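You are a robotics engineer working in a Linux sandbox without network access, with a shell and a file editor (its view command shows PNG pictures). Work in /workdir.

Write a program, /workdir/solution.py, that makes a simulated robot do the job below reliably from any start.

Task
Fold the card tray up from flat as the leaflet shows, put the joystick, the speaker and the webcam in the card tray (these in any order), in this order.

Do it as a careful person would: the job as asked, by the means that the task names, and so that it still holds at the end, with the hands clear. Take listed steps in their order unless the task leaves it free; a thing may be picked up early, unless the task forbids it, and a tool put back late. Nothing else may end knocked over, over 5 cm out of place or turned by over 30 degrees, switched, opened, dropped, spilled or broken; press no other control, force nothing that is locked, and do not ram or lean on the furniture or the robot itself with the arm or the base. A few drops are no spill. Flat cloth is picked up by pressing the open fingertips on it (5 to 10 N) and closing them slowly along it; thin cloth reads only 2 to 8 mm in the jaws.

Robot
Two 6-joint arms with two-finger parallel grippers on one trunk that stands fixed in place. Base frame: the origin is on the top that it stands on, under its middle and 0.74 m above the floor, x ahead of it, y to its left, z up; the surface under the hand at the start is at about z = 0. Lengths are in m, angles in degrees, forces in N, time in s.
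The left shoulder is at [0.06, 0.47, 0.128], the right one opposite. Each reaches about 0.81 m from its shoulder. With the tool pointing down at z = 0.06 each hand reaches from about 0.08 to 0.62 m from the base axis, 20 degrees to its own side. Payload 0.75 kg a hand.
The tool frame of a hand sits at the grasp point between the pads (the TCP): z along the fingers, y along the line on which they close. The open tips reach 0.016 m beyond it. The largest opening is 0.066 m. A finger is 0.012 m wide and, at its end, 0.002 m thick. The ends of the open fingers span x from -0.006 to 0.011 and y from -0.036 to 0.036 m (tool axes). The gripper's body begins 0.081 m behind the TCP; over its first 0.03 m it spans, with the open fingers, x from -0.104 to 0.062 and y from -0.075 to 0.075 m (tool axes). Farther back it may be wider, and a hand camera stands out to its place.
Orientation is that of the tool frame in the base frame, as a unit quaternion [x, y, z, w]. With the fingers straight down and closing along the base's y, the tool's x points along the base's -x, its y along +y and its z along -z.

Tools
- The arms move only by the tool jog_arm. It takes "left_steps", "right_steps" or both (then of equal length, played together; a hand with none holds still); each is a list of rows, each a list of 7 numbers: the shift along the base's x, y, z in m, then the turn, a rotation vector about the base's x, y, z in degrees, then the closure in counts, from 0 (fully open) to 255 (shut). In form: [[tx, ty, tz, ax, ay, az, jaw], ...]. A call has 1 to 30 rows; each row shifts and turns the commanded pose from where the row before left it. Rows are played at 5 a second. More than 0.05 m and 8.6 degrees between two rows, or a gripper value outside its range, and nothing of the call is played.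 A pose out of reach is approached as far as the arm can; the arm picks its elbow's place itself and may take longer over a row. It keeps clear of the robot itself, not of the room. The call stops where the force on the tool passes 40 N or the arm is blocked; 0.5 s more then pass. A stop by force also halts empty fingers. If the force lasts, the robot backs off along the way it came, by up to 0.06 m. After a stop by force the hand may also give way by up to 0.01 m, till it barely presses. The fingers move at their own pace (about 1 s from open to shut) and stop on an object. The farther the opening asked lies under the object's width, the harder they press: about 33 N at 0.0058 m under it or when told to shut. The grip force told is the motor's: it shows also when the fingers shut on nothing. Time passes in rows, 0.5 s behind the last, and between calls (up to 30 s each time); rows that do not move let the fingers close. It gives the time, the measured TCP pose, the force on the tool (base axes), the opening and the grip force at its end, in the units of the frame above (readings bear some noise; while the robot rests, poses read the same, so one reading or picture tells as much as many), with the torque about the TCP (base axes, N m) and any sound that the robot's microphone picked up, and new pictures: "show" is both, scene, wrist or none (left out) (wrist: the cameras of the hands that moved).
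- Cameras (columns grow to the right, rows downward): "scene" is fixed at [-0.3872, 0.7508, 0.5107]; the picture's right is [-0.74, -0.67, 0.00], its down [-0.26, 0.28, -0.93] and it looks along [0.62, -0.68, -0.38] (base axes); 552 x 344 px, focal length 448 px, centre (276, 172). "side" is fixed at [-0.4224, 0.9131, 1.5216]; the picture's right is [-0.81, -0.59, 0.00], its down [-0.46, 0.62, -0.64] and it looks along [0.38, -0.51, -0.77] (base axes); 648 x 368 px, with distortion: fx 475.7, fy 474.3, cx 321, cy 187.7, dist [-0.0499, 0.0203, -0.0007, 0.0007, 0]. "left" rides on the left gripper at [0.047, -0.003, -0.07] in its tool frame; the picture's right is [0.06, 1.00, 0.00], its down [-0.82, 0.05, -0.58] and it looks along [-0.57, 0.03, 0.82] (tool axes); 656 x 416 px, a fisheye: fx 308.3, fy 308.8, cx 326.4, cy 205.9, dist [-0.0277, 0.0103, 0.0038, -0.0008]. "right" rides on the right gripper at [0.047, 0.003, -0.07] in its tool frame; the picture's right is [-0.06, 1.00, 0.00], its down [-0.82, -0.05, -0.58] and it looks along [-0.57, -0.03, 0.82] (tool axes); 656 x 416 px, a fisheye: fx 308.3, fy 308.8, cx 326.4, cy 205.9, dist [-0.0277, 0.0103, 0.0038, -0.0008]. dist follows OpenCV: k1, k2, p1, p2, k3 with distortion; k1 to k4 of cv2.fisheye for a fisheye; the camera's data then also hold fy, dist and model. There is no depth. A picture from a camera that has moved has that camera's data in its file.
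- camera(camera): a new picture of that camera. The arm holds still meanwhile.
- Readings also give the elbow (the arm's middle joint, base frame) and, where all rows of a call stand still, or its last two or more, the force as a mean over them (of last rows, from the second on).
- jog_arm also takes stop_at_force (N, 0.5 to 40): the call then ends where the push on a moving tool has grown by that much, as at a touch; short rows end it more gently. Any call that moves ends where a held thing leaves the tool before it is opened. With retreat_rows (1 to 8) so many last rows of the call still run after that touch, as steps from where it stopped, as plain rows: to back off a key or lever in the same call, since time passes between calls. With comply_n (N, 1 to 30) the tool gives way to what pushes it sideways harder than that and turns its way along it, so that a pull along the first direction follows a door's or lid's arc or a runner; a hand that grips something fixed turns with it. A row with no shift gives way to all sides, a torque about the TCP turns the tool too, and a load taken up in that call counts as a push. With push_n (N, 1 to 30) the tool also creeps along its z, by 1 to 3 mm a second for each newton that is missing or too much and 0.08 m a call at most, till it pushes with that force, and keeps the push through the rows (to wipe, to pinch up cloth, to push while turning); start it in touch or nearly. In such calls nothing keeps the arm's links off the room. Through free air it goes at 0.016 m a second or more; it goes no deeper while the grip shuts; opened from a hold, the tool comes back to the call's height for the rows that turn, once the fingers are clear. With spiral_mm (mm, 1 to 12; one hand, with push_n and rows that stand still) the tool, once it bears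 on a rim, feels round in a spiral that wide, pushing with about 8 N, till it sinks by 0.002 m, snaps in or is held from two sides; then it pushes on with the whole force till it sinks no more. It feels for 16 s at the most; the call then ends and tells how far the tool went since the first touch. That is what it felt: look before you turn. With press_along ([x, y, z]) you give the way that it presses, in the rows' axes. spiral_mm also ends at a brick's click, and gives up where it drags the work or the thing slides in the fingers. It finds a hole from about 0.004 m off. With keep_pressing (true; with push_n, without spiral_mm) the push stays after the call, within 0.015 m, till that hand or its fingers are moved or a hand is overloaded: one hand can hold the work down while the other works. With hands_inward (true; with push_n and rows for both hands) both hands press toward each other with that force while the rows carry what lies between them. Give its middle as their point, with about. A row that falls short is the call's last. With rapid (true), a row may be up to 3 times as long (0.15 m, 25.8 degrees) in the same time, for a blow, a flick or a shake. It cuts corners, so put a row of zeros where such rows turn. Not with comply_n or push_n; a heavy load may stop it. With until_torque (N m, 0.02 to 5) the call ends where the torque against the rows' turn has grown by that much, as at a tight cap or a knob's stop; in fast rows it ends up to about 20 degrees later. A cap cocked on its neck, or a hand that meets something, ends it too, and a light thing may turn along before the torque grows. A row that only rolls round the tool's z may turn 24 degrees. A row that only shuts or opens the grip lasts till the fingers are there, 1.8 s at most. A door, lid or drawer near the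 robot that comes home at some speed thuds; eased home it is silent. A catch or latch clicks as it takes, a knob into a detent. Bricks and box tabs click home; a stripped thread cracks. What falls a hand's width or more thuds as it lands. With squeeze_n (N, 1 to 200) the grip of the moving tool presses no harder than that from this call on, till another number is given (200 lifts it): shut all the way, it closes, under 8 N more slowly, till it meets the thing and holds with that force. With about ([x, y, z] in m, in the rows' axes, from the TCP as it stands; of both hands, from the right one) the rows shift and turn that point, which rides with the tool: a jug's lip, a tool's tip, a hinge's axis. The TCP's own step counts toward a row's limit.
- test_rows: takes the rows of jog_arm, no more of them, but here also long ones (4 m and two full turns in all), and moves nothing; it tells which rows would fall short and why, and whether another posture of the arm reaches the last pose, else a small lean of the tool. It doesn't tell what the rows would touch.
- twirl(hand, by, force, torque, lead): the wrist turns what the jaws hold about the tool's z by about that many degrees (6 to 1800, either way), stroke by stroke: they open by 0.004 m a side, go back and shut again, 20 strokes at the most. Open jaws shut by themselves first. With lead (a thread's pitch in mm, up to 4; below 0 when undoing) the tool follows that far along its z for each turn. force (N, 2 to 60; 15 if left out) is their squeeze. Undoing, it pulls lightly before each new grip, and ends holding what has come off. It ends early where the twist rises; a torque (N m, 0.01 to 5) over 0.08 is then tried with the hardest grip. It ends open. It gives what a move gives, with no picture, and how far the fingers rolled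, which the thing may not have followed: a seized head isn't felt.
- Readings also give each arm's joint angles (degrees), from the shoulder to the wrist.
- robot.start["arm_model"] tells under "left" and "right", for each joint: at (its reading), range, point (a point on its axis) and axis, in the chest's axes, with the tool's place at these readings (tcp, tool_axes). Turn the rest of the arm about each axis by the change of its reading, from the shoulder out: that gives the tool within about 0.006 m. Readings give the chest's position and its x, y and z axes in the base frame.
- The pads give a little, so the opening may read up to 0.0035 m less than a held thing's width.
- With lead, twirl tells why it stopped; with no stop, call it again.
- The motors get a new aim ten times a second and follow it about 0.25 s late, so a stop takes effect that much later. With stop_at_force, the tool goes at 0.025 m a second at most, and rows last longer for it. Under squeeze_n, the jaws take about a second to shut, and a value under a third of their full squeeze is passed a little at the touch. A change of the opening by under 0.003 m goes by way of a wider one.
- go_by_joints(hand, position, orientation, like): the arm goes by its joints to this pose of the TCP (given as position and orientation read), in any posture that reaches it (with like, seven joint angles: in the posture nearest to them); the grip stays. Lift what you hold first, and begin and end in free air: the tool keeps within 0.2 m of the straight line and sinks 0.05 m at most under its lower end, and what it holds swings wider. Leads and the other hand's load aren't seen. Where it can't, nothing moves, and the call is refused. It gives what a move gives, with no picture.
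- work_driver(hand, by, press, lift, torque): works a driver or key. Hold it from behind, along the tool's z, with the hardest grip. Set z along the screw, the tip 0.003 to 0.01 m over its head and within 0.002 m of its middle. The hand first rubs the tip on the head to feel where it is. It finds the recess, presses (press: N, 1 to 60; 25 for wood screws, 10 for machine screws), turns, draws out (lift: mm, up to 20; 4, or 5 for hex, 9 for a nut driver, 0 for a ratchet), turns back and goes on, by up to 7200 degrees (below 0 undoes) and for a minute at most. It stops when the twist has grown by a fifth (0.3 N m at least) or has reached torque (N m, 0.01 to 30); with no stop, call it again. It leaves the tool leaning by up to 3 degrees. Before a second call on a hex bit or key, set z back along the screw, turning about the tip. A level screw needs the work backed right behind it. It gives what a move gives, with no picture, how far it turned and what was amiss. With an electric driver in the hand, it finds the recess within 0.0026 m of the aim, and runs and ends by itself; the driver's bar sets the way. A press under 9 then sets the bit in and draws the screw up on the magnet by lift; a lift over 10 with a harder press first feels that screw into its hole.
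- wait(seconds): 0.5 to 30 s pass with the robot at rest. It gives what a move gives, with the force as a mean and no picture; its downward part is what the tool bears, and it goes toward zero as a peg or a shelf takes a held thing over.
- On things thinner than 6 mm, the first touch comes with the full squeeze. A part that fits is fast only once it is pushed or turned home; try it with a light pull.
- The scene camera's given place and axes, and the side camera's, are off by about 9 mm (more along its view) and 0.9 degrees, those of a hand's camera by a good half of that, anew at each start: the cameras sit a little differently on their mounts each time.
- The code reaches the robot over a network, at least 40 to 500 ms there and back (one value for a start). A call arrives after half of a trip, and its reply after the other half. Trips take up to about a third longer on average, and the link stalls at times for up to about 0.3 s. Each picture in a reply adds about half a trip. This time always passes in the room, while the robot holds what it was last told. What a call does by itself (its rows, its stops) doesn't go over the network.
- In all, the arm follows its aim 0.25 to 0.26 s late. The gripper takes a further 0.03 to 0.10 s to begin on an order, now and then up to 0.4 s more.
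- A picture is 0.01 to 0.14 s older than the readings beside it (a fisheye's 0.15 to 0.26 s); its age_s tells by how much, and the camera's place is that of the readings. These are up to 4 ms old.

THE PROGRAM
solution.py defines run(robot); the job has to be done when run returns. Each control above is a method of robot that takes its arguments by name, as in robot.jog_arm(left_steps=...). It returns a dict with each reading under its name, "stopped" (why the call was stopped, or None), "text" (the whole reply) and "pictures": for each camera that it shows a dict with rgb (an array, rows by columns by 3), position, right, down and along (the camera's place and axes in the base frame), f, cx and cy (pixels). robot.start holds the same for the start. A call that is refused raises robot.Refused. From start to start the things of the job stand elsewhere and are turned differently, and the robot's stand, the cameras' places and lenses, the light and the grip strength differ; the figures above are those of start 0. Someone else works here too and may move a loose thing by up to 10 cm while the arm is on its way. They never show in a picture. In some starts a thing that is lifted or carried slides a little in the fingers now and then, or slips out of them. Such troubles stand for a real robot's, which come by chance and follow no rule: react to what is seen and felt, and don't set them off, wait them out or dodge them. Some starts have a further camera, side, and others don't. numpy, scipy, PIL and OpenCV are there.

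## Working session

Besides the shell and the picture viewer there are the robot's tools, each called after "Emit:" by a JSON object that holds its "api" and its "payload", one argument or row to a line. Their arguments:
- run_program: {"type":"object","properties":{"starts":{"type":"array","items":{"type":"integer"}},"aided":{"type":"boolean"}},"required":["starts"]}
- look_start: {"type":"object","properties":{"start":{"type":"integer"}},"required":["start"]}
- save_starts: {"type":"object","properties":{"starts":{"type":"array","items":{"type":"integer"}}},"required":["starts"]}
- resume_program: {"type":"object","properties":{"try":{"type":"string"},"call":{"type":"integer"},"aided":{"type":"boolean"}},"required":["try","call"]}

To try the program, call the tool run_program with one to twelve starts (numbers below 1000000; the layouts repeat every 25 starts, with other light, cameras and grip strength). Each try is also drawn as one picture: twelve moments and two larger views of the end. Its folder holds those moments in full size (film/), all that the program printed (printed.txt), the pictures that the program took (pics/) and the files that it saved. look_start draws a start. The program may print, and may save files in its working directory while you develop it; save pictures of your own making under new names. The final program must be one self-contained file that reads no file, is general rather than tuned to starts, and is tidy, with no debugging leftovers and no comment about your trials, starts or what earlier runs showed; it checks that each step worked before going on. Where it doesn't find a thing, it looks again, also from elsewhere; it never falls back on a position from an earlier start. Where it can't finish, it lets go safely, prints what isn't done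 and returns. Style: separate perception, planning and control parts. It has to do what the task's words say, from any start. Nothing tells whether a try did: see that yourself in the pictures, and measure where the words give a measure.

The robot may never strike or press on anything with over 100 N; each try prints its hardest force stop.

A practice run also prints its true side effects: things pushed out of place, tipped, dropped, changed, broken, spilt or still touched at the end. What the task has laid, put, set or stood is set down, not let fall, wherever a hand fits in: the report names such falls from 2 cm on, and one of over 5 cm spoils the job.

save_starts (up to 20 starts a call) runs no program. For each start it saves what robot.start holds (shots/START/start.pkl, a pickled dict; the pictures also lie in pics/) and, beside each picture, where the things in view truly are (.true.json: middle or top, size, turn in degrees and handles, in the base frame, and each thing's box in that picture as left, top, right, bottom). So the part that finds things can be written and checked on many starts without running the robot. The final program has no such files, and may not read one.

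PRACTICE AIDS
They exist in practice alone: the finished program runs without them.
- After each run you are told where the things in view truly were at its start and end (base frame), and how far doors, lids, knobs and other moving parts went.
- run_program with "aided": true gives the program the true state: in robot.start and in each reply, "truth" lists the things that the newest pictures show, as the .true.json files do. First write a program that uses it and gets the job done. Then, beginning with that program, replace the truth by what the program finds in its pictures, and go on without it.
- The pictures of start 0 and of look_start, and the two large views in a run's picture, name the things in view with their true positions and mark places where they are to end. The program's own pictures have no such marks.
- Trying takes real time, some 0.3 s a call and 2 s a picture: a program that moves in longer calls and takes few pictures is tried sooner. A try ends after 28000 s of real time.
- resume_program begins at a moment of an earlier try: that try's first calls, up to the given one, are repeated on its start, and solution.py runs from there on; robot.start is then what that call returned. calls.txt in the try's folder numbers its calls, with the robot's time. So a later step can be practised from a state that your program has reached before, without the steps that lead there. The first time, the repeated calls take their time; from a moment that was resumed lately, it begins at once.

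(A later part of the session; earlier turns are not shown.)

```bash
cd /workdir && cat src/f_plan.py
```

```text
# ---------------------------------------------------------------------------
# Planning: the hands' ways. Plain numbers in this part are mm, degrees and N.
# ---------------------------------------------------------------------------

OTHER = {'left': 'right', 'right': 'left'}
INNER, MIDDLE, OUTER = -1, 0, 1     # the finger nearer to the tray's middle, the line between, the farther one
SAFE_HEIGHT = 115
OPEN = 66
WALL_RAISED, WALL_GRIPS, WALL_STANDS, EAR_IN = 9, 60, 72, 66      # the least angles that serve the next move
EDGE_RAISED = 7


@dataclass
class Step:
    """A stretch of a hand's way. What is left out stays as it was, save the push."""
    pose: np.ndarray = None
    opening: float = None
    push: np.ndarray = None
    speed: float = 0.18
    rows: int = 1


def hand_axes(hand, tilt=0.0, lean=0.0, yaw=0.0):
    """Fingers down and closing along x; tilted to point away from the arm, leant about y, turned about z."""
    s = SIGN[hand]
    return turn(Z, s * yaw) @ turn(X, -s * tilt) @ turn(Y, lean) @ tool_axes(-Z, s * X)


def direction(degrees):
    return np.array([np.cos(np.radians(degrees)), np.sin(np.radians(degrees))])


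def rest_pose(hand):
    return pose(hand_axes(hand), (0.16, SIGN[hand] * 0.24, 0.2))


def survey_poses(hand, centre):
    """Poses from which a hand's camera sees the flat card in many ways."""
    near = [((-0.01, 0.11, 0.09), 0, 20, -25), ((0.01, 0.08, 0.12), 32, -14, -20)]
    far = [((0.08, 0.21, 0.12), 24, 0, 30), ((0.02, 0.22, 0.13), 0, -12, 20)]
    stations = [near[0], far[0], near[1], far[1]] if hand == 'left' else [far[0], near[0], far[1], near[1]]
    return [pose(hand_axes(hand, *angles), (centre[0] + x, centre[1] + SIGN[hand] * y, z))
            for (x, y, z), *angles in stations]


def overview_pose(hand, card, attempt=0):
    """A pose over a hand's own end of the card, from which its camera sees all of the card."""
    x, y, z = ((0, 165, 165), (15, 190, 215), (-15, 175, 135), (0, 230, 250))[attempt]
    return card.frame @ pose(hand_axes(hand), np.array([x, SIGN[hand] * y, z]) * MM)


def rise(tool):
    """Straight up, till the fingertips are above every part of the card."""
    return Step(moved(tool, np.r_[0, 0, max(0, SAFE_HEIGHT * MM - apply(tool, TIP)[2]), 0, 0, 0]), speed=0.12)


def press_pose(hand, card, x=0, y=40, tilt=25, height=0):
    """Both fingertips on the tray's floor, y toward the hand's own end."""
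    point = np.array([x, SIGN[hand] * y, 1.5 + height]) * MM
    return card.frame @ tool_at(point, hand_axes(hand, tilt), TIP + X * TIP_HALF_WIDTH)


def press_down(hand, card, opening=50, force=23, **where):
    return [Step(press_pose(hand, card, height=SAFE_HEIGHT, **where), opening * MM),
            Step(press_pose(hand, card, height=10, **where), speed=0.12),
            Step(press_pose(hand, card, **where), speed=0.04), Step(push=-Z * force, rows=2)]


class Section:
    """An upright plane across a crease, along which a hand closes: u runs outward from the crease, z up."""

    def __init__(self, card, origin, outward, axes, tilted=False):
        self.origin = apply(card.frame, np.r_[origin, 0] * MM)
        self.outward = card.frame[:3, :3] @ outward
        self.axes = card.frame[:3, :3] @ axes
        self.side = np.sign(self.axes[:, 1] @ self.outward)
        self.corner = X * TIP_HALF_WIDTH * tilted

    def step(self, finger, point, roll=0, opening=0, **how):
        """A fingertip to a point (u, z), with the hand rolled toward the tray's middle."""
        place = self.origin + (self.outward * point[0] + Z * point[1]) * MM
        R = turn(np.cross(self.outward, Z), roll) @ self.axes
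        return Step(tool_at(place, R, fingertip(finger * self.side, opening * MM) + self.corner), opening * MM, **how)

    def tip(self, arm, finger):
        offset = apply(arm.tool, fingertip(finger * self.side, arm.width) + self.corner) - self.origin
        return np.array([offset @ self.outward, offset[2]]) / MM


def wall_section(card, wall, hand, y, tilt):
    sx = WALL_SIGN[wall]
    return Section(card, (sx * 66, SIGN[hand] * y), X * sx, hand_axes(hand, tilt), True)


def end_section(card, end, y=95.8):
    return Section(card, (0, SIGN[end] * y), Y * SIGN[end], tool_axes(-Z, Y))


class Pinch:
    """Raises a flat panel: one fingertip stands just inside its crease, the other lifts its edge by friction."""
    BITE = 9    # how much narrower than the panel the fingers are told to close

    def __init__(self, section, length, inset, roll=0.0):
        self.section, self.length, self.inset, self.roll = section, length, inset, roll

    def span(self, roll):
        """The opening at which the outer finger still meets the edge."""
        angle = roll + np.degrees(np.arcsin(self.inset / self.length * np.sin(np.radians(roll))))
        return np.linalg.norm(direction(angle) * self.length + (self.inset, 0))

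    def holds(self, width):
        return width / MM > self.span(self.roll) - self.BITE + 2.5

    def slid_to(self, width):
        """The same pinch, with the inner finger as near to the crease as the grip's width tells."""
        return Pinch(self.section, self.length, min(self.inset, width / MM + 1.5 - self.length), self.roll)

    def over(self, height, **how):
        return self.section.step(INNER, (-self.inset, height), self.roll, OPEN, **how)

    def land(self, force):
        return [self.over(1.5, speed=0.03), Step(push=-Z * force, rows=2)]

    def hold(self, roll, force, rows=1):
        step = self.section.step(INNER, (-self.inset, 1.5), roll, self.span(roll), push=-Z * force, rows=rows)
        return replace(step, opening=step.opening - self.BITE * MM)

    def lift(self, roll, force):
        return [self.hold(r, force) for r in np.linspace(self.roll, roll, int(np.ceil((roll - self.roll) / 2.5)) + 1)[1:]]

    def let_go(self, roll, width):
        opening = min(OPEN, width / MM + 8)
        return [self.section.step(INNER, (-self.inset, z), r, opening, **how)
                for z, r, how in ((2.5, roll, {'rows': 2}), (5, roll, {'rows': 2}), (60, roll * 0.4, {'speed': 0.08}))]


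def wall_pinches(card, wall, attempt=0):
    """The upright hand that starts a long wall, and the tilted one that takes it over, with their pinches."""
    first = 'left' if wall == 'back' else 'right'
    inset, roll, taking_roll = ((16.3, -1.5, 1), (13.5, -2.3, -0.5), (11, -0.8, 2), (15, -3.2, 0.3))[attempt % 4]
    return {first: Pinch(wall_section(card, wall, first, 82, 3), 47.2, inset, roll),
            OTHER[first]: Pinch(wall_section(card, wall, OTHER[first], 75, 32), 47.2, 14, taking_roll)}


def flap_pinch(card, end, attempt=0):
    return Pinch(end_section(card, end, 142.7), 50.7, 12.8, (-1.5, -2.3, -0.8)[attempt % 3])


class WallPush:
    """One hand's outer finger gets under a raised long wall and folds it over; the other holds the floor."""
    OPENING = 45

    def __init__(self, card, wall):
        self.hand = 'right' if wall == 'back' else 'left'
        self.section = wall_section(card, wall, self.hand, 40, 32)
        self.holder = dict(opening=36, x=-WALL_SIGN[wall] * 14, tilt=42)
        self.start = card.angle(wall)

    @staticmethod
    def contact(angle):
        face = direction(angle - 90) * 0.75 + (0, 0.75)
        if angle > 90:
            return face + direction(angle) * 34
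        return np.maximum(face + direction(angle) * np.interp(angle, (50, 80), (44.2, 47.2)) - (0, 13), (-99, 3))

    def outside(self, height=3, **how):
        edge = 47.2 * direction(max(0, self.start - 12))[0]
        return self.section.step(OUTER, (edge + 5, height), 0, self.OPENING, **how)

    def at(self, angle):
        return self.section.step(OUTER, self.contact(angle), 0, self.OPENING, speed=0.05)

    def over(self, angle):
        return [self.outside(speed=0.08)] + [self.at(a) for a in np.linspace(self.start, angle, 17)]

    def back(self, angle):
        return [self.at(a) for a in np.arange(angle - 8, 75, -8)] + [self.section.step(OUTER, (14, 70), 0, self.OPENING)]

    def reached(self, arm):
        u, z = self.section.tip(arm, OUTER)
        return np.degrees(np.arctan2(z - 0.75, u))


class EarPush:
    """A fingertip sweeps an ear inward, low on its outer face, and far enough for it to stay across the end."""
    OVERFOLD = 147
    HOLDER = dict(y=40, tilt=28, force=20)

    def __init__(self, card, end, wall):
        self.card, self.end, self.sx = card, end, WALL_SIGN[wall]
        self.start = min(card.angle(f'{end} {wall}'), 30) - 15
        self.lean = direction(card.angle(wall))[0]

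    def at(self, angle, height=None, opening=None, **how):
        height = height or 21 + 48 * self.lean * direction(np.clip(angle, 0, 90))[1]
        radius, clearance = np.interp(angle, (0, 60), (42, 46)), np.interp(angle, (90, 150), (1, 2.5))
        point = (66 + 21 * self.lean, 93.4) + direction(90 + angle) * radius + direction(angle) * clearance
        point[1] = point[1] if angle > 0 else 93.4 + np.interp(angle, (-20, 0), (25, 42))
        opening = (opening or np.interp(angle, (88, 112), (30, 4))) * MM
        R = (turn(Y, -self.sx * np.interp(angle, (85, 135), (0, 12)))
             @ hand_axes(self.end, np.interp(angle, (20, 90), (28, 38))))
        tip = fingertip(np.sign(R[0, 1] * self.sx), opening) - X * TIP_HALF_WIDTH
        place = np.r_[point * (self.sx, SIGN[self.end]), height] * MM
        return Step(self.card.frame @ tool_at(place, R, tip), opening, **how)

    def above(self):
        return self.at(self.start, 70)

    def over(self):
        return ([self.above(), Step(rows=2), self.at(self.start, speed=0.08)]
                + [self.at(angle, speed=0.05) for angle in np.linspace(self.start, self.OVERFOLD, 19)[1:]])

    def back(self):
        return ([self.at(angle, opening=4, speed=0.06) for angle in np.arange(self.OVERFOLD - 10, 65, -10)]
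                + [self.at(66, 70, 4)])


class Flap:
    """An end flap of outer wall, top and inner wall, and the ways of the hand on its side that fold it."""
    OUTER_WALL, TOP, INNER_WALL = 46.9, 4.7, 46.0
    RAMP = -28      # the roll at which the back of a finger slopes under an edge
    HOLDER = dict(tilt=26)

    def __init__(self, card, end):
        self.section = end_section(card, end)
        self.outer, self.top, self.inner = (card.angle(f'{end} {part}') for part in ('outer', 'top', 'inner'))
        self.fold = self.top + self.inner

    @property
    def closed(self):
        return self.outer > 78 and self.fold > 125

    @property
    def creased(self):
        return self.fold > 36

    @property
    def edge(self):
        return (direction(self.outer) * self.OUTER_WALL + direction(self.outer + self.top) * self.TOP
                + direction(self.outer + self.fold) * self.INNER_WALL)

    @property
    def tip(self):
        """The part of the flap that lies farthest out."""
        return direction(self.outer) * self.OUTER_WALL if self.creased else self.edge

    def above(self):
        return self.section.step(INNER, (87, 70), -20)

    def outside(self, height, **how):
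        return self.section.step(INNER, (self.tip[0] + 10, height), self.RAMP, **how)

    def carry(self, lowest):
        """The shut fingers push under the raised tip and carry it up till the outer wall stands."""
        reach, start = np.linalg.norm(self.tip), np.degrees(np.arctan2(self.tip[1], self.tip[0]))
        points = []
        for angle in np.arange(0, 81 - start, 5):
            u, z = direction(start + angle) * (reach - np.interp(angle, (0, 10, 30, 60), (7, 8, 4, 1)))
            points.append((u + 3, max(lowest, z - np.interp(angle, (0, 10, 50, 80), (10, 8, 14, 16)))))
        points += [np.array(point) * reach / 97 for point in ((8, 80), (-10, 80))]
        return ([self.outside(40), self.outside(max(lowest, self.tip[1] - 10), speed=0.06)]
                + [self.section.step(INNER, point, self.RAMP, speed=0.04) for point in points])

    def leave(self):
        height = np.linalg.norm(self.tip) - 12
        return [self.section.step(INNER, point, self.RAMP, speed=0.08) for point in ((45, height), (70, 105))]

    def around(self, outer, pointing, back=0, opening=0, **how):
        """The jaws around the inner wall and the top, with their tips at the top's crease."""
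        point = direction(outer) * (self.OUTER_WALL - 2) + (0, 0.75) + direction(pointing) * back
        return self.section.step(MIDDLE, point, pointing - 90, opening, **how)

    def straddle(self, back, **how):
        return self.around(self.outer, self.outer + self.fold, back, 40, **how)

    def crease(self):
        """The shut jaws bend the top's crease alone, which is stiffer than its neighbour till it has been bent."""
        return [self.around(self.outer - 5, 90, speed=0.03), self.around(35, 115, speed=0.03)]

    def release(self):
        return [self.around(42, 100, speed=0.05), Step(opening=40 * MM, rows=4), self.around(42, 95, 62, 40, speed=0.08)]

    def on_inner_wall(self, outer, pointing, clear=0, **how):
        """The inner finger on the inner wall, with the hand rolled so that the other finger passes low outside."""
        pointing = min(pointing, 150)
        point = direction(outer) * 47.7 + direction(pointing) * 37 + direction(pointing - 90) * (2 + clear)
        return self.section.step(INNER, point, -42, 60, **how)

    def before_tuck(self, height=0):
        step = self.on_inner_wall(self.outer, self.outer + self.fold, 10)
        return replace(step, pose=moved(step.pose, np.r_[0, 0, height * MM, 0, 0, 0]))

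    def between(self, inner, outer, force=0):
        """The two fingertips at two points."""
        u, z = np.subtract(outer, inner)
        return self.section.step(INNER, inner, np.degrees(np.arctan2(z, u)), np.hypot(u, z), push=-Z * force, speed=0.04)

    def pressing(self, outer, slope, backing, force=0):
        """The inner finger on the sloping inner wall, while the other backs the outer wall."""
        crease = direction(outer) * 47.6 - (self.TOP, 0)
        return self.between(crease + direction(180 + slope) * 33 + direction(90 + slope) * 2, backing, force)

    def stand(self):
        """Stands the outer wall up by pushing on the inner wall, till the outer finger is behind it."""
        way = [self.on_inner_wall(a, a + self.fold + 10, speed=0.04) for a in np.linspace(min(self.outer, 70), 75, 4)]
        return [self.before_tuck()] + way + [self.pressing(80, -33, (9.5, 36)), self.pressing(84, -18, (5, 33)),
                                             self.pressing(86, 0, (3.5, 31), 2)]

    def roll_down(self):
        return [self.pressing(87, 14, (3, 28), 4), self.pressing(87, 30, (3, 24), 4)]

    def over_end(self):
        return replace(self.between((-40, 75), (10, 68)), speed=0.15)

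    def lower(self):
        return [self.pressing(88, 45, (3, 20), 4), self.between((-19, 14), (2, 14), 2)]

    def clamp(self, height=13, **how):
        return replace(self.section.step(INNER, (-5.5, height), 0, 6, **how), opening=0.0)

    def unclamp(self):
        return [self.section.step(INNER, (-24, 10), 0, 40, rows=4)]


def on_end_wall(card, end, height=0, **how):
    """Both fingertips on the top of an end wall, over its tabs."""
    return Step(card.frame @ tool_at(np.array([0, SIGN[end] * 90, 49 + height]) * MM, hand_axes(end)), 50 * MM, **how)


def wall_grip(card, wall, hand, height=28, **how):
    """The jaws around a standing long wall, which sets it upright, and by which the card is moved."""
    return Step(wall_section(card, wall, hand, 25, 20).step(MIDDLE, (1, height)).pose, **how)


def ears_in(card, end):
    return min(card.angle(f'{end} {wall}') for wall in WALL_SIGN) > EAR_IN or Flap(card, end).closed


def next_move(card, latched):
    """The next thing to do to the card, in the leaflet's order, and the part to do it to."""
    for wall in ('back', 'front'):
        if card.angle(wall) < WALL_STANDS - 14 * any(card.angle(f'{end} {wall}') > 30 for end in HANDS):
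            return 'fold_wall' if card.angle(wall) > WALL_RAISED else 'raise_wall', wall
    for end in ('right', 'left'):
        if Flap(card, end).edge[1] < EDGE_RAISED and max(card.angle(f'{end} {wall}') for wall in WALL_SIGN) < 30:
            return 'raise_flap', end
    for end in ('left', 'right'):
        if not ears_in(card, end):
            return 'fold_ears', end
    for end in ('right', 'left'):
        flap = Flap(card, end)
        if flap.closed:
            if end not in latched:
                return 'seat_flap', end
        elif flap.outer < 26:
            return 'stand_flap', end
        else:
            return 'tuck_flap' if flap.creased else 'crease_flap', end
    return None


# ---------------------------------------------------------------------------
# Planning: the parts
# ---------------------------------------------------------------------------

# Heights of the fingertips: to carry a part over the walls, to look at it, to grip it and to set it down.
CARRY_HEIGHT, HOVER_HEIGHT, GRIP_HEIGHT, SET_HEIGHT = 68, 47, 7, 3.5
SLOTS = [(0, 52 * MM), (0, 0), (0, -52 * MM)]
FOOTPRINT = np.array([40, 24]) * MM     # half of what a part and the fingers around it cover
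WATCH_POSE = pose(hand_axes('left', 15), (0.2, 0.3, 0.2))


def search_poses():
    """Poses from which the right hand's camera looks down on the table beside the card."""
    places = ((0.18, -0.19), (0.22, -0.31), (0.1, -0.24), (0.3, -0.22), (0.2, -0.11), (0.03, -0.27), (0.33, -0.35))
    return [pose(hand_axes('right', -20), (x, y, 0.25)) for x, y in places]


def over_tray(card):
    """A pose from which the right hand's camera looks down on all of the tray's floor."""
    return card.frame @ tool_at((0, -0.055, 0.23), hand_axes('right', -14), np.array([47, 0, -70]) * MM)


def beyond_tray(card, points):
    """How far points of the table lie outside the tray's walls."""
    local = apply(inverse(card.frame), np.c_[points, np.zeros(len(points))])
    return (np.abs(local[:, :2]) - (HALF_WIDTH, HALF_LENGTH)).max(axis=1)


def free_spot(card, litter):
    """The first free place of the row along the tray's middle, else the place that is least covered."""
    def covered(spot):
        return np.count_nonzero((np.abs(litter - spot) < FOOTPRINT).all(axis=1))

    grid = [(x * MM, y * MM) for x in (0, -8, 8, -16, 16) for y in sorted(range(-62, 63, 4), key=abs)]
    return apply(card.frame, (*min(SLOTS + grid, key=lambda spot: max(0, covered(spot) - 10)), 0))[:2]


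@dataclass
class Grip:
    """How the right hand takes a part: the direction in which it closes (radians), its tilt and its opening."""
    yaw: float
    tilt: float
    opening: float

    def at(self, point, height, **how):
        R = hand_axes('right', self.tilt, yaw=-np.degrees(self.yaw))
        return Step(tool_at(np.r_[point, (height + 8) * MM], R, TIP - Z * 8 * MM), **how)

    def in_tray(self, card, spot, shoulder):
        """The grip turned square to the tray, and set upright as far as the arm needs to reach a spot."""
        for tilt in np.linspace(self.tilt, 0, 5):
            grip = replace(self, yaw=card.place[2], tilt=tilt)
            if np.linalg.norm(apply(grip.at(spot, CARRY_HEIGHT).pose, -Z * WRIST_TO_TCP) - shoulder) < WRIST_REACH[1]:
                break
        return grip


def grips_for(part, others, card, room):
    """The ways to grip a part, those with the most room first."""
    options = []
    for (line, width), back, tilt in product(part.spans(), (0, np.pi), (0, -15, -28, 15)):
        grip = Grip(line - back, tilt, min(OPEN * MM, width + 22 * MM))
        T = grip.at(part.centre, GRIP_HEIGHT).pose
        tips, body = apply(T, [fingertip(side, grip.opening + 8 * MM) for side in (-1, 1)])[:, :2], apply(T, HAND_BODY)
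        margins = [np.linalg.norm(tips - other.centre, axis=1).min() - max(other.look.size) / 2 * MM for other in others]
        margins += [(grip.opening - width) / 2, beyond_tray(card, tips).min() - 14 * MM, room.beside_leaflet(body) / 2,
                    np.linalg.norm(body[:, :2], axis=1).min() - TRUNK_RADIUS_HIGH - 10 * MM,
                    np.linalg.norm(body[:, :2] - room.shoulders['right'][:2], axis=1).min() - WAIST_RADIUS]
        if abs(grip.yaw) < np.radians(115):
            lack = np.maximum(9 - np.array(margins) / MM, 0).sum()
            options.append((lack + 2 * abs(grip.yaw) + 0.2 * abs(tilt) + 0.1 * width / MM, grip))
    return [grip for _, grip in sorted(options, key=lambda option: option[0])]


def carry_way(grip, placing, start, spot):
    """From a part's place to above its spot, around the leaflet and the trunk."""
    corner = (spot[0], np.clip(start[1], -0.22, spot[1]))
    return [grip.at(start, CARRY_HEIGHT, speed=0.08), placing.at(corner, CARRY_HEIGHT, speed=0.12),
            placing.at(spot, CARRY_HEIGHT, speed=0.12)]


# ---------------------------------------------------------------------------
# Planning: where the card has to lie for each stage
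# ---------------------------------------------------------------------------

HAND_BODY = np.array([(x, side * y, z) for side in (-1, 1) for x, y, z in (
    (22, 77, -78), (-22, 77, -78), (-108, 27, -92), (-108, 27, -135), (62, 35, -80))]) * MM
TRUNK_RADIUS_LOW, TRUNK_RADIUS_HIGH = 0.082, 0.045     # what fingertips and the rest of a hand keep from the trunk
WRIST_REACH = (0.13, 0.602)                            # least from the waist's axis, most from the shoulder
WAIST_RADIUS = 0.095                                   # what a hand keeps from its own arm's base
LEAST_WRIST_BEND = 6                                   # a straighter wrist would have to spin
LEAFLET_SLOPE = np.tan(np.radians(56))
ROOM_NEEDED, ROOM_TO_SPARE = 5 * MM, 11 * MM


def holder_extremes(card, hand, **how):
    low = press_down(hand, card, **how)[2].pose
    return [(hand, Step(moved(low, np.r_[0, 0, height * MM, 0, 0, 0]), 0.05)) for height in (0, 40, 80, SAFE_HEIGHT)]


def wall_extremes(card, wall):
    push = WallPush(card, wall)
    steps = [(push.hand, push.outside()), (push.hand, push.at(150))] + holder_extremes(card, OTHER[push.hand], **push.holder)
    if card.angle(wall) < WALL_RAISED:
        (starter, first), (taker, second) = wall_pinches(card, wall).items()
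        steps += [(starter, first.over(0))] + [(taker, second.hold(roll, 0)) for roll in range(0, 31, 6)]
    return steps


def ear_extremes(card, end):
    pushes = [EarPush(card, end, wall) for wall in WALL_SIGN]
    return ([(end, push.at(angle, 12)) for push in pushes for angle in (push.start, 20, 60, push.OVERFOLD)]
            + holder_extremes(card, OTHER[end], **EarPush.HOLDER))


def pinch_extremes(card, end):
    return [(end, step) for step in (flap_pinch(card, end).over(0), flap_pinch(card, end).hold(38, 0))]


def flap_extremes(card, end):
    flap = Flap(card, end)
    steps = (flap.outside(2), flap.around(35, 115), flap.on_inner_wall(40, 90), *flap.lower())
    return [(end, step) for step in steps] + holder_extremes(card, OTHER[end], **Flap.HOLDER)


def packing_extremes(card, hand):
    grip = Grip(card.place[2], 0, OPEN * MM)
    return [(hand, grip.at(apply(card.frame, (*slot, 0))[:2], height, opening=grip.opening))
            for slot in SLOTS for height in (SET_HEIGHT, 100)]


class Room:
    """What is in the way of the card and the hands: the trunk, the leaflet, and whatever lies to the right."""

    def __init__(self, shoulders, leaflet, card):
        self.shoulders, self.leaflet = shoulders, leaflet
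        self.right_bound = card_points(card)[:, 1].min()

    def beside_leaflet(self, points):
        """The least room that some points have before the leaflet's face or past its right end."""
        x, y, z = apply(inverse(self.leaflet), points).T
        return np.maximum(z / LEAFLET_SLOPE - x, -y).min()

    def margins(self, places, card, steps):
        """For each place of the card, the least room left to it and to hands at these steps."""
        local = inverse(card.frame)
        frames = np.array([planar(*place)[:3].T for place in places])

        def spread(points):
            return np.c_[apply(local, points), np.ones(len(points))] @ frames

        def before_leaflet(points):
            return (points[..., 2] / LEAFLET_SLOPE - apply(inverse(self.leaflet), points)[..., 0]).min(axis=1)

        sheet = spread(card_points(card))
        margins = [before_leaflet(sheet), 4 * (sheet[..., 1].min(axis=1) - self.right_bound + 6 * MM)]
        for hand, step in steps:
            tips = spread(apply(step.pose, [fingertip(side, step.opening + 4 * MM) for side in (-1, 1)]))
            body = spread(apply(step.pose, HAND_BODY))
            wrist, tcp = np.moveaxis(spread(apply(step.pose, [-Z * WRIST_TO_TCP, 0 * Z])) - self.shoulders[hand], 1, 0)
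            along = (tcp - wrist) / WRIST_TO_TCP
            margins += [before_leaflet(tips), before_leaflet(body), tips[..., 1].min(axis=1) - self.right_bound,
                        np.linalg.norm(tips[..., :2], axis=-1).min(axis=1) - TRUNK_RADIUS_LOW,
                        np.linalg.norm(body[..., :2], axis=-1).min(axis=1) - TRUNK_RADIUS_HIGH,
                        np.linalg.norm(wrist[:, :2], axis=1) - WRIST_REACH[0],
                        WRIST_REACH[1] - np.linalg.norm(wrist, axis=1),
                        np.linalg.norm((body - self.shoulders[hand])[..., :2], axis=-1).min(axis=1) - WAIST_RADIUS,
                        (wrist_bend(wrist, along) - LEAST_WRIST_BEND) * 2.5 * MM]
        return np.min(margins, axis=0)

    def better_place(self, card, steps, needed=ROOM_NEEDED):
        """The nearest place with ample room for these steps, or None where the card may stay."""
        now = self.margins([card.place], card, steps)[0]
        if now >= needed:
            return None
        places = np.array([(x, y, yaw) for x in np.arange(0.11, 0.235, 0.005) for y in np.arange(0, 0.185, 0.01)
                           for yaw in np.radians(np.arange(-14, 15, 2))])
        margins = self.margins(places, card, steps)
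        way = np.linalg.norm((places - card.place) * (1, 1, 0.15), axis=1)
        best = np.argmax(np.minimum(margins, needed + ROOM_TO_SPARE) - 0.02 * way - 0.01 * np.abs(places[:, 2]))
        return places[best] if margins[best] > now + 4 * MM else None
```

```bash
cd /workdir && cat src/e_rig.py
```

```text
# ---------------------------------------------------------------------------
# Control: moving soft arms to true poses
# ---------------------------------------------------------------------------

# How far each joint lags behind its command (radians): a fixed part, and a part per metre of the hand's lever.
JOINT_FRICTION = np.radians([[0.32, 0.03, 0.44, 0.15, 0.09, 0.35], [0, 1.43, 0, 0, 0, 0]])
JOINT_SAG = np.radians([[0, 0.3, 0, 0, 0, 0], [0, 2.9, 2.0, 0, 5.5, 0]])
JOINT_STIFFNESS = np.array([115, 290, 250, 30, 50, 15.0])            # N m per radian
ROW_TIME = 0.2
FULL_SQUEEZE = 200
MOST_TIME = 3000


class Arm:
    def __init__(self, hand, start):
        self.hand = hand
        self.shoulder = np.array(start['arm_model'][hand]['point'][1]) + start['chest position']
        self.offsets = np.zeros(6)
        self.read(start)
        self.told_mount = inverse(self.read_pose) @ Picture(start['pictures'][hand]).told_pose
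        self.mount = self.told_mount
        self.gains = None
        self.command = self.read_pose
        self.aim = self.tool
        self.opening = FULL_OPENING
        self.push = np.zeros(3)
        self.heading = np.zeros(6)
        self.trim = np.zeros(6)

    def read(self, reply):
        hand = self.hand
        self.read_pose = pose(Rotation.from_quat(reply[f'{hand}_orientation']).as_matrix(), reply[f'{hand}_position'])
        q = np.radians(reply[f'{hand}_joint angles'])[[0, 1, 3, 4, 5, 6]]
        q[[0, 3, 5]] *= -SIGN[hand]
        try:
            self.joints = solve_joints(self.shoulder, self.read_pose, q)
        except Failure:
            self.joints = q
        self.width = reply[f'{hand}_grip_width']
        self.grip = reply[f'{hand}_grasp_force']
        self.wrench = np.r_[reply[f'{hand}_ft_force'], reply[f'{hand}_ft_torque']]

    @property
    def tool(self):
        return forward(self.shoulder, self.joints + self.offsets)[0]

    def camera_at(self, joints):
        return forward(self.shoulder, joints + self.offsets)[0] @ self.mount

    def lag(self, q, wrench, heading):
        """How far the joints stay behind their command by sag, by a load on the world and by friction."""
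        T, J = forward(self.shoulder, q)
        levers = J[2] + np.cross(J[3:].T, -0.12 * T[:3, 2])[:, 2]
        sag = JOINT_SAG[0] + JOINT_SAG[1] * levers
        friction = JOINT_FRICTION[0] + JOINT_FRICTION[1] * np.abs(levers)
        return sag + J.T @ wrench / JOINT_STIFFNESS + friction * heading

    def learn_trim(self):
        """In free air, notes what the joints lag beyond what was foreseen."""
        lag = solve_joints(self.shoulder, self.command, self.joints) - self.joints
        self.trim = lag - self.lag(self.joints, np.zeros(6), self.heading)

    def commands_for(self, steps):
        """Poses and closures that lead through the steps, each ahead of its aim by sag, friction and load."""
        commands = []
        q = solve_joints(self.shoulder, self.aim, self.joints + self.offsets)
        for step in steps:
            start, goal = self.aim, self.aim if step.pose is None else step.pose
            push = np.zeros(3) if step.push is None else step.push
            self.opening = self.opening if step.opening is None else step.opening
            way = pose_error(goal, start)
            pace = min(1.0, step.speed / 0.12)
            count = max(step.rows, int(np.ceil(np.linalg.norm(way[:3]) / (step.speed * ROW_TIME) - 1e-6)),
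                        int(np.ceil(np.degrees(np.linalg.norm(way[3:])) / (2 + 4.5 * pace) - 1e-6)))
            for share in np.arange(1, count + 1) / count:
                aim = moved(start, way * share)
                q, before = solve_joints(self.shoulder, aim, q), q
                self.heading = np.clip(self.heading + (q - before) / np.radians(0.03), -1, 1)
                force = self.push + (push - self.push) * share
                lead = self.lag(q, np.r_[force, np.cross(aim[:3, :3] @ TIP, force)], self.heading) + self.trim
                commands.append((forward(self.shoulder, q - self.offsets + lead)[0], self.closure))
            self.aim, self.push = goal, push
        return commands

    def row_to(self, command, closure):
        """The row toward a commanded pose, as far as one row may go."""
        way = pose_error(command, self.command)
        way /= max(1, np.linalg.norm(way[:3]) / 0.049, np.degrees(np.linalg.norm(way[3:])) / 8.5)
        self.command = moved(self.command, way)
        return np.r_[way[:3], np.degrees(way[3:])].tolist() + [closure]

    @property
    def closure(self):
        return int(round(255 * (1 - self.opening / FULL_OPENING)))


class Rig:
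    """The robot, moved by true tool poses."""

    def __init__(self, robot):
        self.robot = robot
        self.arms = {hand: Arm(hand, robot.start) for hand in HANDS}
        self.reply = robot.start
        self.adrift = set()
        self.clicks = 0
        self.deadline = robot.start['time'] + MOST_TIME

    def take(self, reply):
        self.reply = reply
        self.clicks += sum(line.count('click') for line in reply['text'].splitlines() if line.startswith('heard'))
        for arm in self.arms.values():
            arm.read(reply)
        return reply

    def anchor(self, hand, goal):
        """Goes by the joints, which leaves the commanded pose known."""
        arm = self.arms[hand]
        before = arm.joints
        self.take(self.robot.go_by_joints(hand=hand, position=goal[:3, 3].tolist(),
                                          orientation=Rotation.from_matrix(goal[:3, :3]).as_quat().tolist()))
        arm.command, arm.aim, arm.heading = goal, arm.tool, np.sign(arm.joints - before)
        arm.push, arm.trim = np.zeros(3), np.zeros(6)
        self.adrift.discard(hand)

    def anchor_adrift(self):
        """Anchors the hands whose commanded pose a stop has left unknown. They must be in free air."""
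        for hand in sorted(self.adrift):
            with suppress(self.robot.Refused):
                self.anchor(hand, moved(self.arms[hand].read_pose, np.r_[0, 0, 0.02, 0, 0, 0]))

    def move(self, ways, squeeze=None, rest=0, show=False, carrying=False):
        """Plays each hand's steps, together. A thing that leaves the fingers ends the move only while carrying."""
        if self.reply['time'] > self.deadline:
            raise GiveUp('it takes too long')
        try:
            commands = {hand: self.arms[hand].commands_for(steps) for hand, steps in ways.items()}
            count = max(map(len, commands.values())) + rest
            for own in commands.values():
                own += own[-1:] * (count - len(own))
            idle = {hand: [(arm.command, arm.closure)] * count for hand, arm in self.arms.items() if hand not in ways}
            played = 0
            while played < count:
                stop = self.play({hand: own[played:played + 30] for hand, own in commands.items()},
                                 None if played else squeeze, show and played + 30 >= count)
                if stop and (carrying or 'left the tool' not in stop):
                    raise Failure(stop)
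                commands.update(idle if stop else {})
                played += int(re.search(r'row (\d+)', stop).group(1)) if stop else 30
        except Failure:
            for arm in self.arms.values():
                arm.aim, arm.push = arm.tool, np.zeros(3)
            raise

    def play(self, commands, squeeze, show):
        """One call of rows. Returns why it was cut short, if it was."""
        before = {hand: self.arms[hand].command for hand in commands}
        call = {f'{hand}_steps': [self.arms[hand].row_to(*command) for command in own]
                for hand, own in commands.items()}
        call.update({'squeeze_n': squeeze} if squeeze else {}, **({'show': 'wrist'} if show else {}))
        try:
            reply = self.take(self.robot.jog_arm(**call))
        except self.robot.Refused as refusal:
            for hand, command in before.items():
                self.arms[hand].command = command
            return f'a move was refused: {refusal}'
        stop = reply['stopped'] or next((line for line in reply['text'].splitlines() if 'out of reach' in line), None)
        for arm in self.arms.values() if stop else ():
            arm.command = arm.read_pose
            self.adrift.add(arm.hand)
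        return stop

    def can_reach(self, hand, steps):
        """Whether a hand could go through some steps without falling short or meeting the robot."""
        arm = self.arms[hand]
        try:
            commands = [command for command, _ in copy.copy(arm).commands_for(steps)]
            stops = [commands[k] for k in np.unique(np.linspace(0, len(commands) - 1, 30).astype(int))]
            ways = [pose_error(goal, start) for start, goal in zip([arm.command] + stops, stops)]
            rows = [np.r_[way[:3], np.degrees(way[3:])].tolist() + [arm.closure] for way in ways]
            return 'short by' not in self.robot.test_rows(**{f'{hand}_steps': rows})['text']
        except (Failure, self.robot.Refused):
            return False

    def recover(self):
        """After a move that was cut short: eases the grips, lifts the hands clear and draws them apart."""
        for hand, arm in self.arms.items():
            arm.aim, arm.trim = arm.tool, np.zeros(6)
            up = rise(arm.aim)
            aside = Step(moved(up.pose, np.r_[0, SIGN[hand] * 0.03, 0, 0, 0, 0]))
            for steps in ([Step(opening=min(FULL_OPENING, arm.width + 0.015), rows=3), up], [aside]):
                with suppress(Failure):
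                    self.move({hand: steps}, squeeze=FULL_SQUEEZE)
        self.adrift.update(HANDS)
        self.anchor_adrift()

    def wait(self, seconds):
        self.take(self.robot.wait(seconds=seconds))

    def settle(self, hands, tolerance=0.8 * MM, tries=3):
        """Corrects free hands until they stand at their aims."""
        for _ in range(tries):
            ways = {}
            for hand in hands:
                arm = self.arms[hand]
                arm.learn_trim()
                error = pose_error(arm.aim, arm.tool)
                if np.linalg.norm(error[:3]) > tolerance or np.linalg.norm(error[3:]) > tolerance / 0.1:
                    ways[hand] = [Step(arm.aim)]
                    arm.aim = arm.tool
            if not ways:
                return
            self.move(ways, rest=1)

    def view(self, hand):
        """The picture that came with the last move, or else a new one."""
        if hand not in self.reply.get('pictures', {}):
            self.reply = {**self.reply, 'pictures': self.robot.camera(camera=hand)['pictures']}
        arm, data = self.arms[hand], self.reply['pictures'][hand]
        if arm.gains is None:
            arm.gains = Picture(data).table_gains()
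        return View(Picture(data, arm.gains), arm.camera_at(arm.joints), hand, arm.joints, arm.width)
```

```bash
cd /workdir && cat src/g_job.py
```

```text
# ---------------------------------------------------------------------------
# Control: folding the tray
# ---------------------------------------------------------------------------

def survey(rig, attempt):
    """Finds the flat card and calibrates the arms on it, then finds the leaflet."""
    rig.move({hand: [Step(rest_pose(hand), FULL_OPENING)] for hand in HANDS}, squeeze=FULL_SQUEEZE)
    for hand in HANDS:
        rig.anchor(hand, rest_pose(hand))
    rig.move({hand: [Step(pose(hand_axes(hand), (0.16, SIGN[hand] * 0.19, 0.18 + 0.025 * attempt)))] for hand in HANDS},
             rest=3, show=True)
    views = [rig.view(hand) for hand in HANDS]
    card = search_card(views[attempt % 2], Card(np.array([0.18, 0.03, 0.0])), 0.16, 45)
    for poses in zip(*(survey_poses(hand, card.place) for hand in HANDS)):
        rig.move({hand: [Step(T)] for hand, T in zip(HANDS, poses)}, rest=3, show=True)
        views += [rig.view(hand) for hand in HANDS]
    sightings = []
    for view in views:
        fit = fit_card([view], card, np.full(15, 1e-6), np.r_[[0.02] * 3, [0.08] * 3], (45, 30, 16, 8, 4, 3))
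        if fit.matched > 50:
            sightings.append((view, fit.matches[0]))
    if min(sum(view.hand == hand for view, _ in sightings) for hand in HANDS) < 4:
        raise Failure('the flat card is not in sight')
    models, place, misfit = calibrate(rig.arms, sightings, card.place)
    if misfit > 1.2 + 0.4 * attempt:
        raise Failure('the views of the flat card do not agree')
    for hand, arm in rig.arms.items():
        arm.offsets, arm.mount = models[hand]
        arm.aim = arm.tool
    card = Card(place)
    leaflet = find_leaflet([replace(view, camera=rig.arms[view.hand].camera_at(view.joints)) for view in views], card)
    return card, Room({hand: arm.shoulder for hand, arm in rig.arms.items()}, leaflet, card)


class Folder:
    """Looks at the card, makes the next move that the leaflet asks for, and looks again."""
    MOST_TRIES = 8
    EXTREMES = {'raise_wall': wall_extremes, 'fold_wall': wall_extremes, 'fold_ears': ear_extremes,
                'raise_flap': pinch_extremes, 'stand_flap': flap_extremes, 'pack': packing_extremes}

    def __init__(self, rig, card, room):
        self.rig, self.card, self.room = rig, card, room
        self.tries, self.troubles = Counter(), Counter()
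        self.swept, self.latched = set(), set()

    def fold(self):
        self.inspect()
        while move := next_move(self.card, self.latched):
            name, part = move
            if self.tries[move] >= self.MOST_TRIES:
                raise Failure(f'could not {name.replace("_", " the ")} ({part})')
            try:
                self.make_room(name, part)
                getattr(self, name)(part, self.tries[move])
            except Failure as trouble:
                print(f'{name} {part}: {trouble}')
                self.troubles[move] += 1
                self.rig.recover()
            self.tries[move] += 1
            self.inspect(part)

    def go(self, hand, steps, **how):
        self.rig.move({hand: steps}, **how)

    def park(self, *hands, attempt=0, show=False):
        ways = {hand: [Step(), rise(self.rig.arms[hand].aim), Step(overview_pose(hand, self.card, attempt), OPEN * MM)]
                for hand in hands}
        self.rig.move(ways, squeeze=FULL_SQUEEZE, rest=2 * show, show=show)

    def inspect(self, part=None):
        """Reads the card from above with both hands, from other places if need be."""
        for attempt in range(4):
            try:
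                if self.rig.adrift:
                    self.park(*HANDS, attempt=attempt)
                    self.rig.anchor_adrift()
                self.park(*HANDS, attempt=attempt, show=True)
                card = read_card([self.rig.view(hand) for hand in HANDS], self.card, part)
            except Failure as trouble:
                print(f'looking at the card: {trouble}')
                if self.rig.adrift:
                    self.rig.recover()
            else:
                self.card = card.bent({ear: min(card.angle(ear), 0) for ear in EARS if ear not in self.swept})
                return
        raise GiveUp('the card cannot be made out')

    def sight(self, hand, step=None):
        """Finds the card anew in the picture of a hand near its work, which cancels that arm's errors there."""
        if step:
            self.go(hand, [step], squeeze=FULL_SQUEEZE, rest=2, show=True)
        self.card = refit_card(self.rig.view(hand), self.card)
        return self.card

    def hold_floor(self, hand, **how):
        self.go(hand, press_down(hand, self.card, **how), squeeze=FULL_SQUEEZE)

    def make_room(self, name, part):
        for _ in range(3 if name in self.EXTREMES else 0):
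            needed = ROOM_NEEDED + 6 * MM * self.troubles[name, part]
            place = self.room.better_place(self.card, self.EXTREMES[name](self.card, part), needed)
            if place is None:
                return
            self.slide(place)

    def grip_wall(self, hand, wall):
        self.go(hand, [wall_grip(self.card, wall, hand, 85, opening=44 * MM), wall_grip(self.card, wall, hand, speed=0.1)],
                squeeze=FULL_SQUEEZE)
        self.go(hand, [Step(opening=0.0)], squeeze=14, rest=4)

    def straighten(self, hand, wall):
        """Sets a long wall upright, which lowers its ears to where a flap can pass over them."""
        self.grip_wall(hand, wall)
        self.go(hand, [Step(opening=30 * MM, rows=3), wall_grip(self.card, wall, hand, 85)], squeeze=FULL_SQUEEZE)
        self.card = self.card.bent({wall: 86})

    def slide(self, place):
        """Moves the card over the table: by its back wall once that stands, else under two fingertips."""
        hand = 'left' if self.card.place[1] + place[1] > 0.04 else 'right'
        goal = Card(place, self.card.angles)
        aside = {OTHER[hand]: [Step(overview_pose(OTHER[hand], goal), speed=0.08)]}
        if self.card.angle('back') > WALL_GRIPS:
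            self.grip_wall(hand, 'back')
            self.rig.move({hand: [wall_grip(goal, 'back', hand, speed=0.06)], **aside}, rest=1)
            self.rig.settle([hand], 1.5 * MM, 1)
            self.go(hand, [Step(opening=30 * MM, rows=3)], squeeze=FULL_SQUEEZE)
        else:
            self.hold_floor(hand, force=11)
            drag = np.r_[unit(place[:2] - self.card.place[:2] + 1e-6) * 7, -11]
            self.rig.move({hand: [Step(push=drag), Step(press_pose(hand, goal), push=drag, speed=0.05)], **aside}, rest=1)
        self.card = goal
        self.inspect()

    def pinch(self, hand, pinch, force, squeeze):
        self.go(hand, pinch.land(force))
        self.go(hand, [pinch.hold(pinch.roll, force, rows=3)], squeeze=squeeze, rest=3)

    def raise_wall(self, wall, attempt):
        """The upright hand lifts the edge a little; the tilted one, which has room to roll, takes it over."""
        rig = self.rig
        rig.move({hand: [pinch.over(SAFE_HEIGHT), pinch.over(55)]
                  for hand, pinch in wall_pinches(self.card, wall, attempt).items()},
                 squeeze=FULL_SQUEEZE, rest=2, show=True)
        pinches = {hand: wall_pinches(self.sight(hand), wall, attempt)[hand] for hand in wall_pinches(self.card, wall)}
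        (starter, first), (taker, second) = pinches.items()
        rig.move({hand: [pinch.over(9.5, speed=0.06)] for hand, pinch in pinches.items()}, rest=1)
        rig.settle(HANDS, 1.2 * MM, 2)
        self.pinch(starter, first, 18, 7)
        self.go(starter, first.lift(3.5, 18), rest=1)
        holds = first.holds(rig.arms[starter].width)
        if holds:
            force = 23 if wall == 'back' else 17
            self.pinch(taker, second, force, 12)
            second = second.slid_to(rig.arms[taker].width)
            self.go(taker, [second.hold(second.roll, force)], rest=2)
        self.go(starter, first.let_go(3.5, rig.arms[starter].width), squeeze=FULL_SQUEEZE)
        if holds:
            self.go(taker, second.lift(30, 14), squeeze=12, rest=8)
            self.go(taker, second.let_go(30, rig.arms[taker].width), squeeze=FULL_SQUEEZE)
            self.card = self.card.bent({wall: 15})

    def fold_wall(self, wall, attempt):
        overfold = 149 + min(attempt, 2) * 3
        push = WallPush(self.card, wall)
        push = WallPush(self.sight(push.hand, push.outside(70)), wall)
        self.hold_floor(OTHER[push.hand], **push.holder)
        self.go(push.hand, push.over(overfold), rest=1)
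        aim = overfold
        for _ in range(2):
            aim += np.clip(overfold - push.reached(self.rig.arms[push.hand]), -10, 10)
            self.go(push.hand, [push.at(aim)], rest=1)
        self.rig.wait(6)
        self.go(push.hand, push.back(overfold))
        self.card = self.card.bent({wall: 85})

    def fold_ears(self, end, attempt):
        walls = [wall for wall in WALL_SIGN if self.card.angle(f'{end} {wall}') < EAR_IN + 6]
        self.sight(end, EarPush(self.card, end, walls[0]).above())
        self.hold_floor(OTHER[end], **EarPush.HOLDER)
        for wall in walls:
            if wall != walls[0]:
                self.sight(end, EarPush(self.card, end, wall).above())
            push = EarPush(self.card, end, wall)
            self.swept.add(f'{end} {wall}')
            self.go(end, push.over())
            self.rig.wait(5)
            self.go(end, push.back())
            self.card = self.card.bent({f'{end} {wall}': 80})

    def bend_flap(self, end, *angles):
        self.card = self.card.bent(flap_angles(end, angles))

    def raise_flap(self, end, attempt):
        roll = 26 if ears_in(self.card, end) else 34 + 2 * min(attempt, 2)
        pinch = flap_pinch(self.sight(end, flap_pinch(self.card, end).over(55)), end, attempt)
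        self.go(end, [pinch.over(9, speed=0.06)], rest=1)
        self.rig.settle([end], 1.2 * MM, 2)
        self.pinch(end, pinch, 18, 7)
        self.go(end, pinch.lift(roll, 18), rest=8)
        self.go(end, pinch.let_go(roll, self.rig.arms[end].width), squeeze=FULL_SQUEEZE)
        self.bend_flap(end, 0, 1, 11)

    def stand_flap(self, end, attempt):
        flap = Flap(self.card, end)
        if flap.edge[1] < (12 if attempt > 1 else EDGE_RAISED - 2) and not flap.creased:
            self.raise_flap(end, attempt)
        flap = Flap(self.sight(end, Flap(self.card, end).above()), end)
        self.hold_floor(OTHER[end], **Flap.HOLDER)
        self.go(end, flap.carry(1.5 - 1.5 * min(attempt, 2)))
        self.rig.wait(2)
        self.go(end, flap.leave())
        self.bend_flap(end, 45, flap.top + 3, flap.inner + 3)

    def crease_flap(self, end, attempt):
        flap = Flap(self.sight(end, Flap(self.card, end).straddle(62)), end)
        self.go(end, [flap.straddle(62), flap.straddle(15, speed=0.06), flap.straddle(0, speed=0.04)], rest=1)
        self.rig.settle([end], 1 * MM, 2)
        self.go(end, [Step(opening=0.0)], squeeze=25, rest=6)
        self.go(end, flap.crease(), rest=1)
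        self.rig.wait(3)
        self.go(end, flap.release(), squeeze=FULL_SQUEEZE)
        self.bend_flap(end, 38, 44, 10)

    def tuck_flap(self, end, attempt):
        self.latched.discard(end)
        flap = Flap(self.card, end)
        if attempt % 3 == 2 and flap.outer + flap.fold < 125:
            return self.crease_flap(end, attempt)
        if not Flap(self.card, OTHER[end]).closed:
            for wall in WALL_SIGN:
                self.straighten(OTHER[end], wall)
        flap = Flap(self.sight(end, Flap(self.card, end).before_tuck(40)), end)
        self.hold_floor(OTHER[end], **Flap.HOLDER)
        self.go(end, flap.stand())
        self.park(OTHER[end])
        self.go(end, flap.roll_down(), rest=1)
        if flap.section.tip(self.rig.arms[end], INNER)[1] > 41:
            raise Failure('the inner wall did not go down')
        self.latch(end, flap)

    def seat_flap(self, end, attempt):
        flap = Flap(self.sight(end, Flap(self.card, end).over_end()), end)
        self.go(end, [flap.over_end()])
        self.latch(end, flap)

    def latch(self, end, flap):
        """Clamps the inner wall to the outer one and presses both down, till the tabs click into their slots."""
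        clicks = self.rig.clicks
        try:
            self.go(end, flap.lower())
            self.go(end, [flap.clamp(rows=4)], squeeze=FULL_SQUEEZE, rest=4)
            self.go(end, [flap.clamp(11, push=-Z * 22, rows=4)], squeeze=14, rest=6)
            self.go(end, [Step(rows=2)] + flap.unclamp(), squeeze=FULL_SQUEEZE, rest=2)
            self.bend_flap(end, 89.5, 88, 92)
            self.go(end, [rise(self.rig.arms[end].aim)])
            self.sight(end, on_end_wall(self.card, end, 45))
            self.go(end, [on_end_wall(self.card, end, 5, speed=0.1), on_end_wall(self.card, end, speed=0.03),
                          Step(push=-Z * 25, rows=4)], rest=6)
        finally:
            if self.rig.clicks > clicks:
                self.latched.add(end)


# ---------------------------------------------------------------------------
# Control: packing the parts
# ---------------------------------------------------------------------------

class Packer:
    """Puts the parts into the folded tray with the right hand, one by one, looking before and after each."""
    MOST_TRIES = 12

    def __init__(self, rig, folder):
        self.rig, self.folder, self.arm = rig, folder, rig.arms['right']
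        self.missing = set(PART_NAMES)
        self.tries = Counter()

    @property
    def card(self):
        return self.folder.card

    def pack(self):
        for _ in range(self.MOST_TRIES):
            try:
                self.folder.make_room('pack', 'right')
                top = self.look_inside()
                if not self.missing:
                    return
                self.move_part(self.look_outside(top), free_spot(self.card, top.litter(self.card)))
            except Failure as trouble:
                print(f'packing: {trouble}')
                self.rig.recover()
                self.folder.inspect()
        raise Failure('too many tries')

    def go(self, steps, **how):
        self.rig.move({'right': steps}, **how)

    def look(self, steps):
        self.go(steps, squeeze=FULL_SQUEEZE, rest=3, show=True)
        return self.rig.view('right')

    def look_from(self, T):
        return self.look([rise(self.arm.aim), Step(T, OPEN * MM)])

    def parts_in(self, top, looks, inside):
        """The missing parts that a view shows inside the tray, or outside it."""
        parts = top.parts([look for look in looks if look.name in self.missing])
        return {name: part for name, part in parts.items() if (beyond_tray(self.card, [part.centre])[0] < 0) == inside}

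    def look_inside(self):
        if not np.allclose(self.rig.arms['left'].aim, WATCH_POSE):
            self.rig.move({'left': [Step(WATCH_POSE, OPEN * MM)]})
        view = self.look_from(over_tray(self.card))
        self.folder.card = refit_card(view, self.card)
        top, self.missing = TopView(view), set(PART_NAMES)
        for looks in (UPRIGHT, TOPPLED):
            self.missing -= set(self.parts_in(top, [look for look in looks if self.tries[look.name]], True))
        return top

    def look_outside(self, top):
        tops, parts = [top], {}
        for T in search_poses():
            with suppress(Failure):
                tops.append(TopView(self.look_from(T)))
                parts.update(self.parts_in(tops[-1], UPRIGHT, False))
            if len(parts) == len(self.missing):
                return parts
        for looks, top in product((UPRIGHT, TOPPLED), tops):
            parts = {**self.parts_in(top, looks, False), **parts}
        if not parts:
            raise Failure('no part is in sight')
        return parts

    def move_part(self, parts, spot):
        name = min(parts, key=lambda name: (self.tries[name], -np.linalg.norm(parts[name].centre - self.arm.shoulder[:2])))
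        self.tries[name] += 1
        part, grip = self.approach(parts.pop(name), parts.values(), spot)
        self.go([grip.at(part.centre, GRIP_HEIGHT, speed=0.05)], rest=1)
        if apply(self.arm.tool, TIP)[2] > (GRIP_HEIGHT + 7) * MM:
            raise Failure(f'the fingers did not get down beside the {name}')
        self.go([Step(opening=0.0)], squeeze=22, rest=6)
        placing = grip.in_tray(self.card, spot, self.arm.shoulder)
        try:
            self.carry(carry_way(grip, placing, part.centre, spot))
            self.check_tray()
        except Failure:
            self.rig.anchor_adrift()
            self.carry([grip.at(part.centre, CARRY_HEIGHT, speed=0.08)])
            self.set_down(grip, part.centre, GRIP_HEIGHT - 1)
            raise
        self.set_down(placing, spot, SET_HEIGHT)

    def approach(self, part, others, spot):
        """Comes to a halt just over a part, following it if it has been moved meanwhile."""
        for _ in range(4):
            grip = self.choose_grip(part, others, spot)
            view = self.look([grip.at(part.centre, 75, opening=grip.opening), grip.at(part.centre, HOVER_HEIGHT, speed=0.1)])
            seen = TopView(view).parts([part.look]).get(part.look.name)
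            if seen is None:
                break
            turned = min((np.arcsin(np.sin(2 * (line - grip.yaw))) / 2 for line, _ in seen.spans()), key=abs)
            shift, part = np.linalg.norm(seen.centre - part.centre), seen
            if shift < 12 * MM and abs(turned) < np.radians(16):
                grip = replace(grip, yaw=grip.yaw + turned * (not part.look.round))
                self.go([grip.at(part.centre, HOVER_HEIGHT - 4, speed=0.05)], rest=1)
                self.rig.settle(['right'], 1.5 * MM, 2)
                return part, grip
        raise Failure(f'the {part.look.name} is not where it was')

    def choose_grip(self, part, others, spot):
        for grip in grips_for(part, others, self.card, self.folder.room)[:40]:
            way = carry_way(grip, grip.in_tray(self.card, spot, self.arm.shoulder), part.centre, spot)
            if self.rig.can_reach('right', [grip.at(part.centre, 75), grip.at(part.centre, 0, speed=0.06)] + way):
                return grip
        raise Failure(f'the {part.look.name} is out of reach')

    def check_tray(self):
        """The left hand makes sure that the tray has not been moved while the right hand was away."""
        refit_card(self.rig.view('left'), self.card)

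    def carry(self, steps, **how):
        if self.arm.width > 8 * MM:
            self.go(steps, carrying=True, **how)
        if self.arm.width <= 8 * MM:
            raise Failure('the part is not in the hand')

    def set_down(self, grip, point, height):
        self.carry([grip.at(point, height + 10, speed=0.06), grip.at(point, height, speed=0.025)], rest=2)
        self.go([Step(opening=min(OPEN * MM, self.arm.width + 14 * MM), rows=4)], squeeze=FULL_SQUEEZE)
        self.go([grip.at(point, 75, speed=0.08)])


# ---------------------------------------------------------------------------
# Control: the job
# ---------------------------------------------------------------------------

def find_work(rig):
    for attempt in range(4):
        try:
            return survey(rig, attempt)
        except (Failure, rig.robot.Refused) as trouble:
            print(f'looking for the card: {trouble}')
            if rig.adrift:
                rig.recover()
    raise GiveUp('the card cannot be made out')


def withdraw(rig):
    """Takes the hands clear of the work."""
    rig.deadline = np.inf
    for _ in range(2):
        try:
            return rig.move({hand: [rise(arm.aim), Step(rest_pose(hand), FULL_OPENING)] for hand, arm in rig.arms.items()})
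        except Failure:
            rig.recover()


def run(robot):
    rig, packer = Rig(robot), None
    try:
        folder = Folder(rig, *find_work(rig))
        folder.fold()
        packer = Packer(rig, folder)
        packer.pack()
    except (Failure, GiveUp) as reason:
        left = f'not in the tray: {", ".join(sorted(packer.missing))}' if packer else 'the tray is not folded and packed'
        print(f'Not done ({reason}); {left}.')
        rig.deadline = np.inf
        rig.recover()
    withdraw(rig)
```

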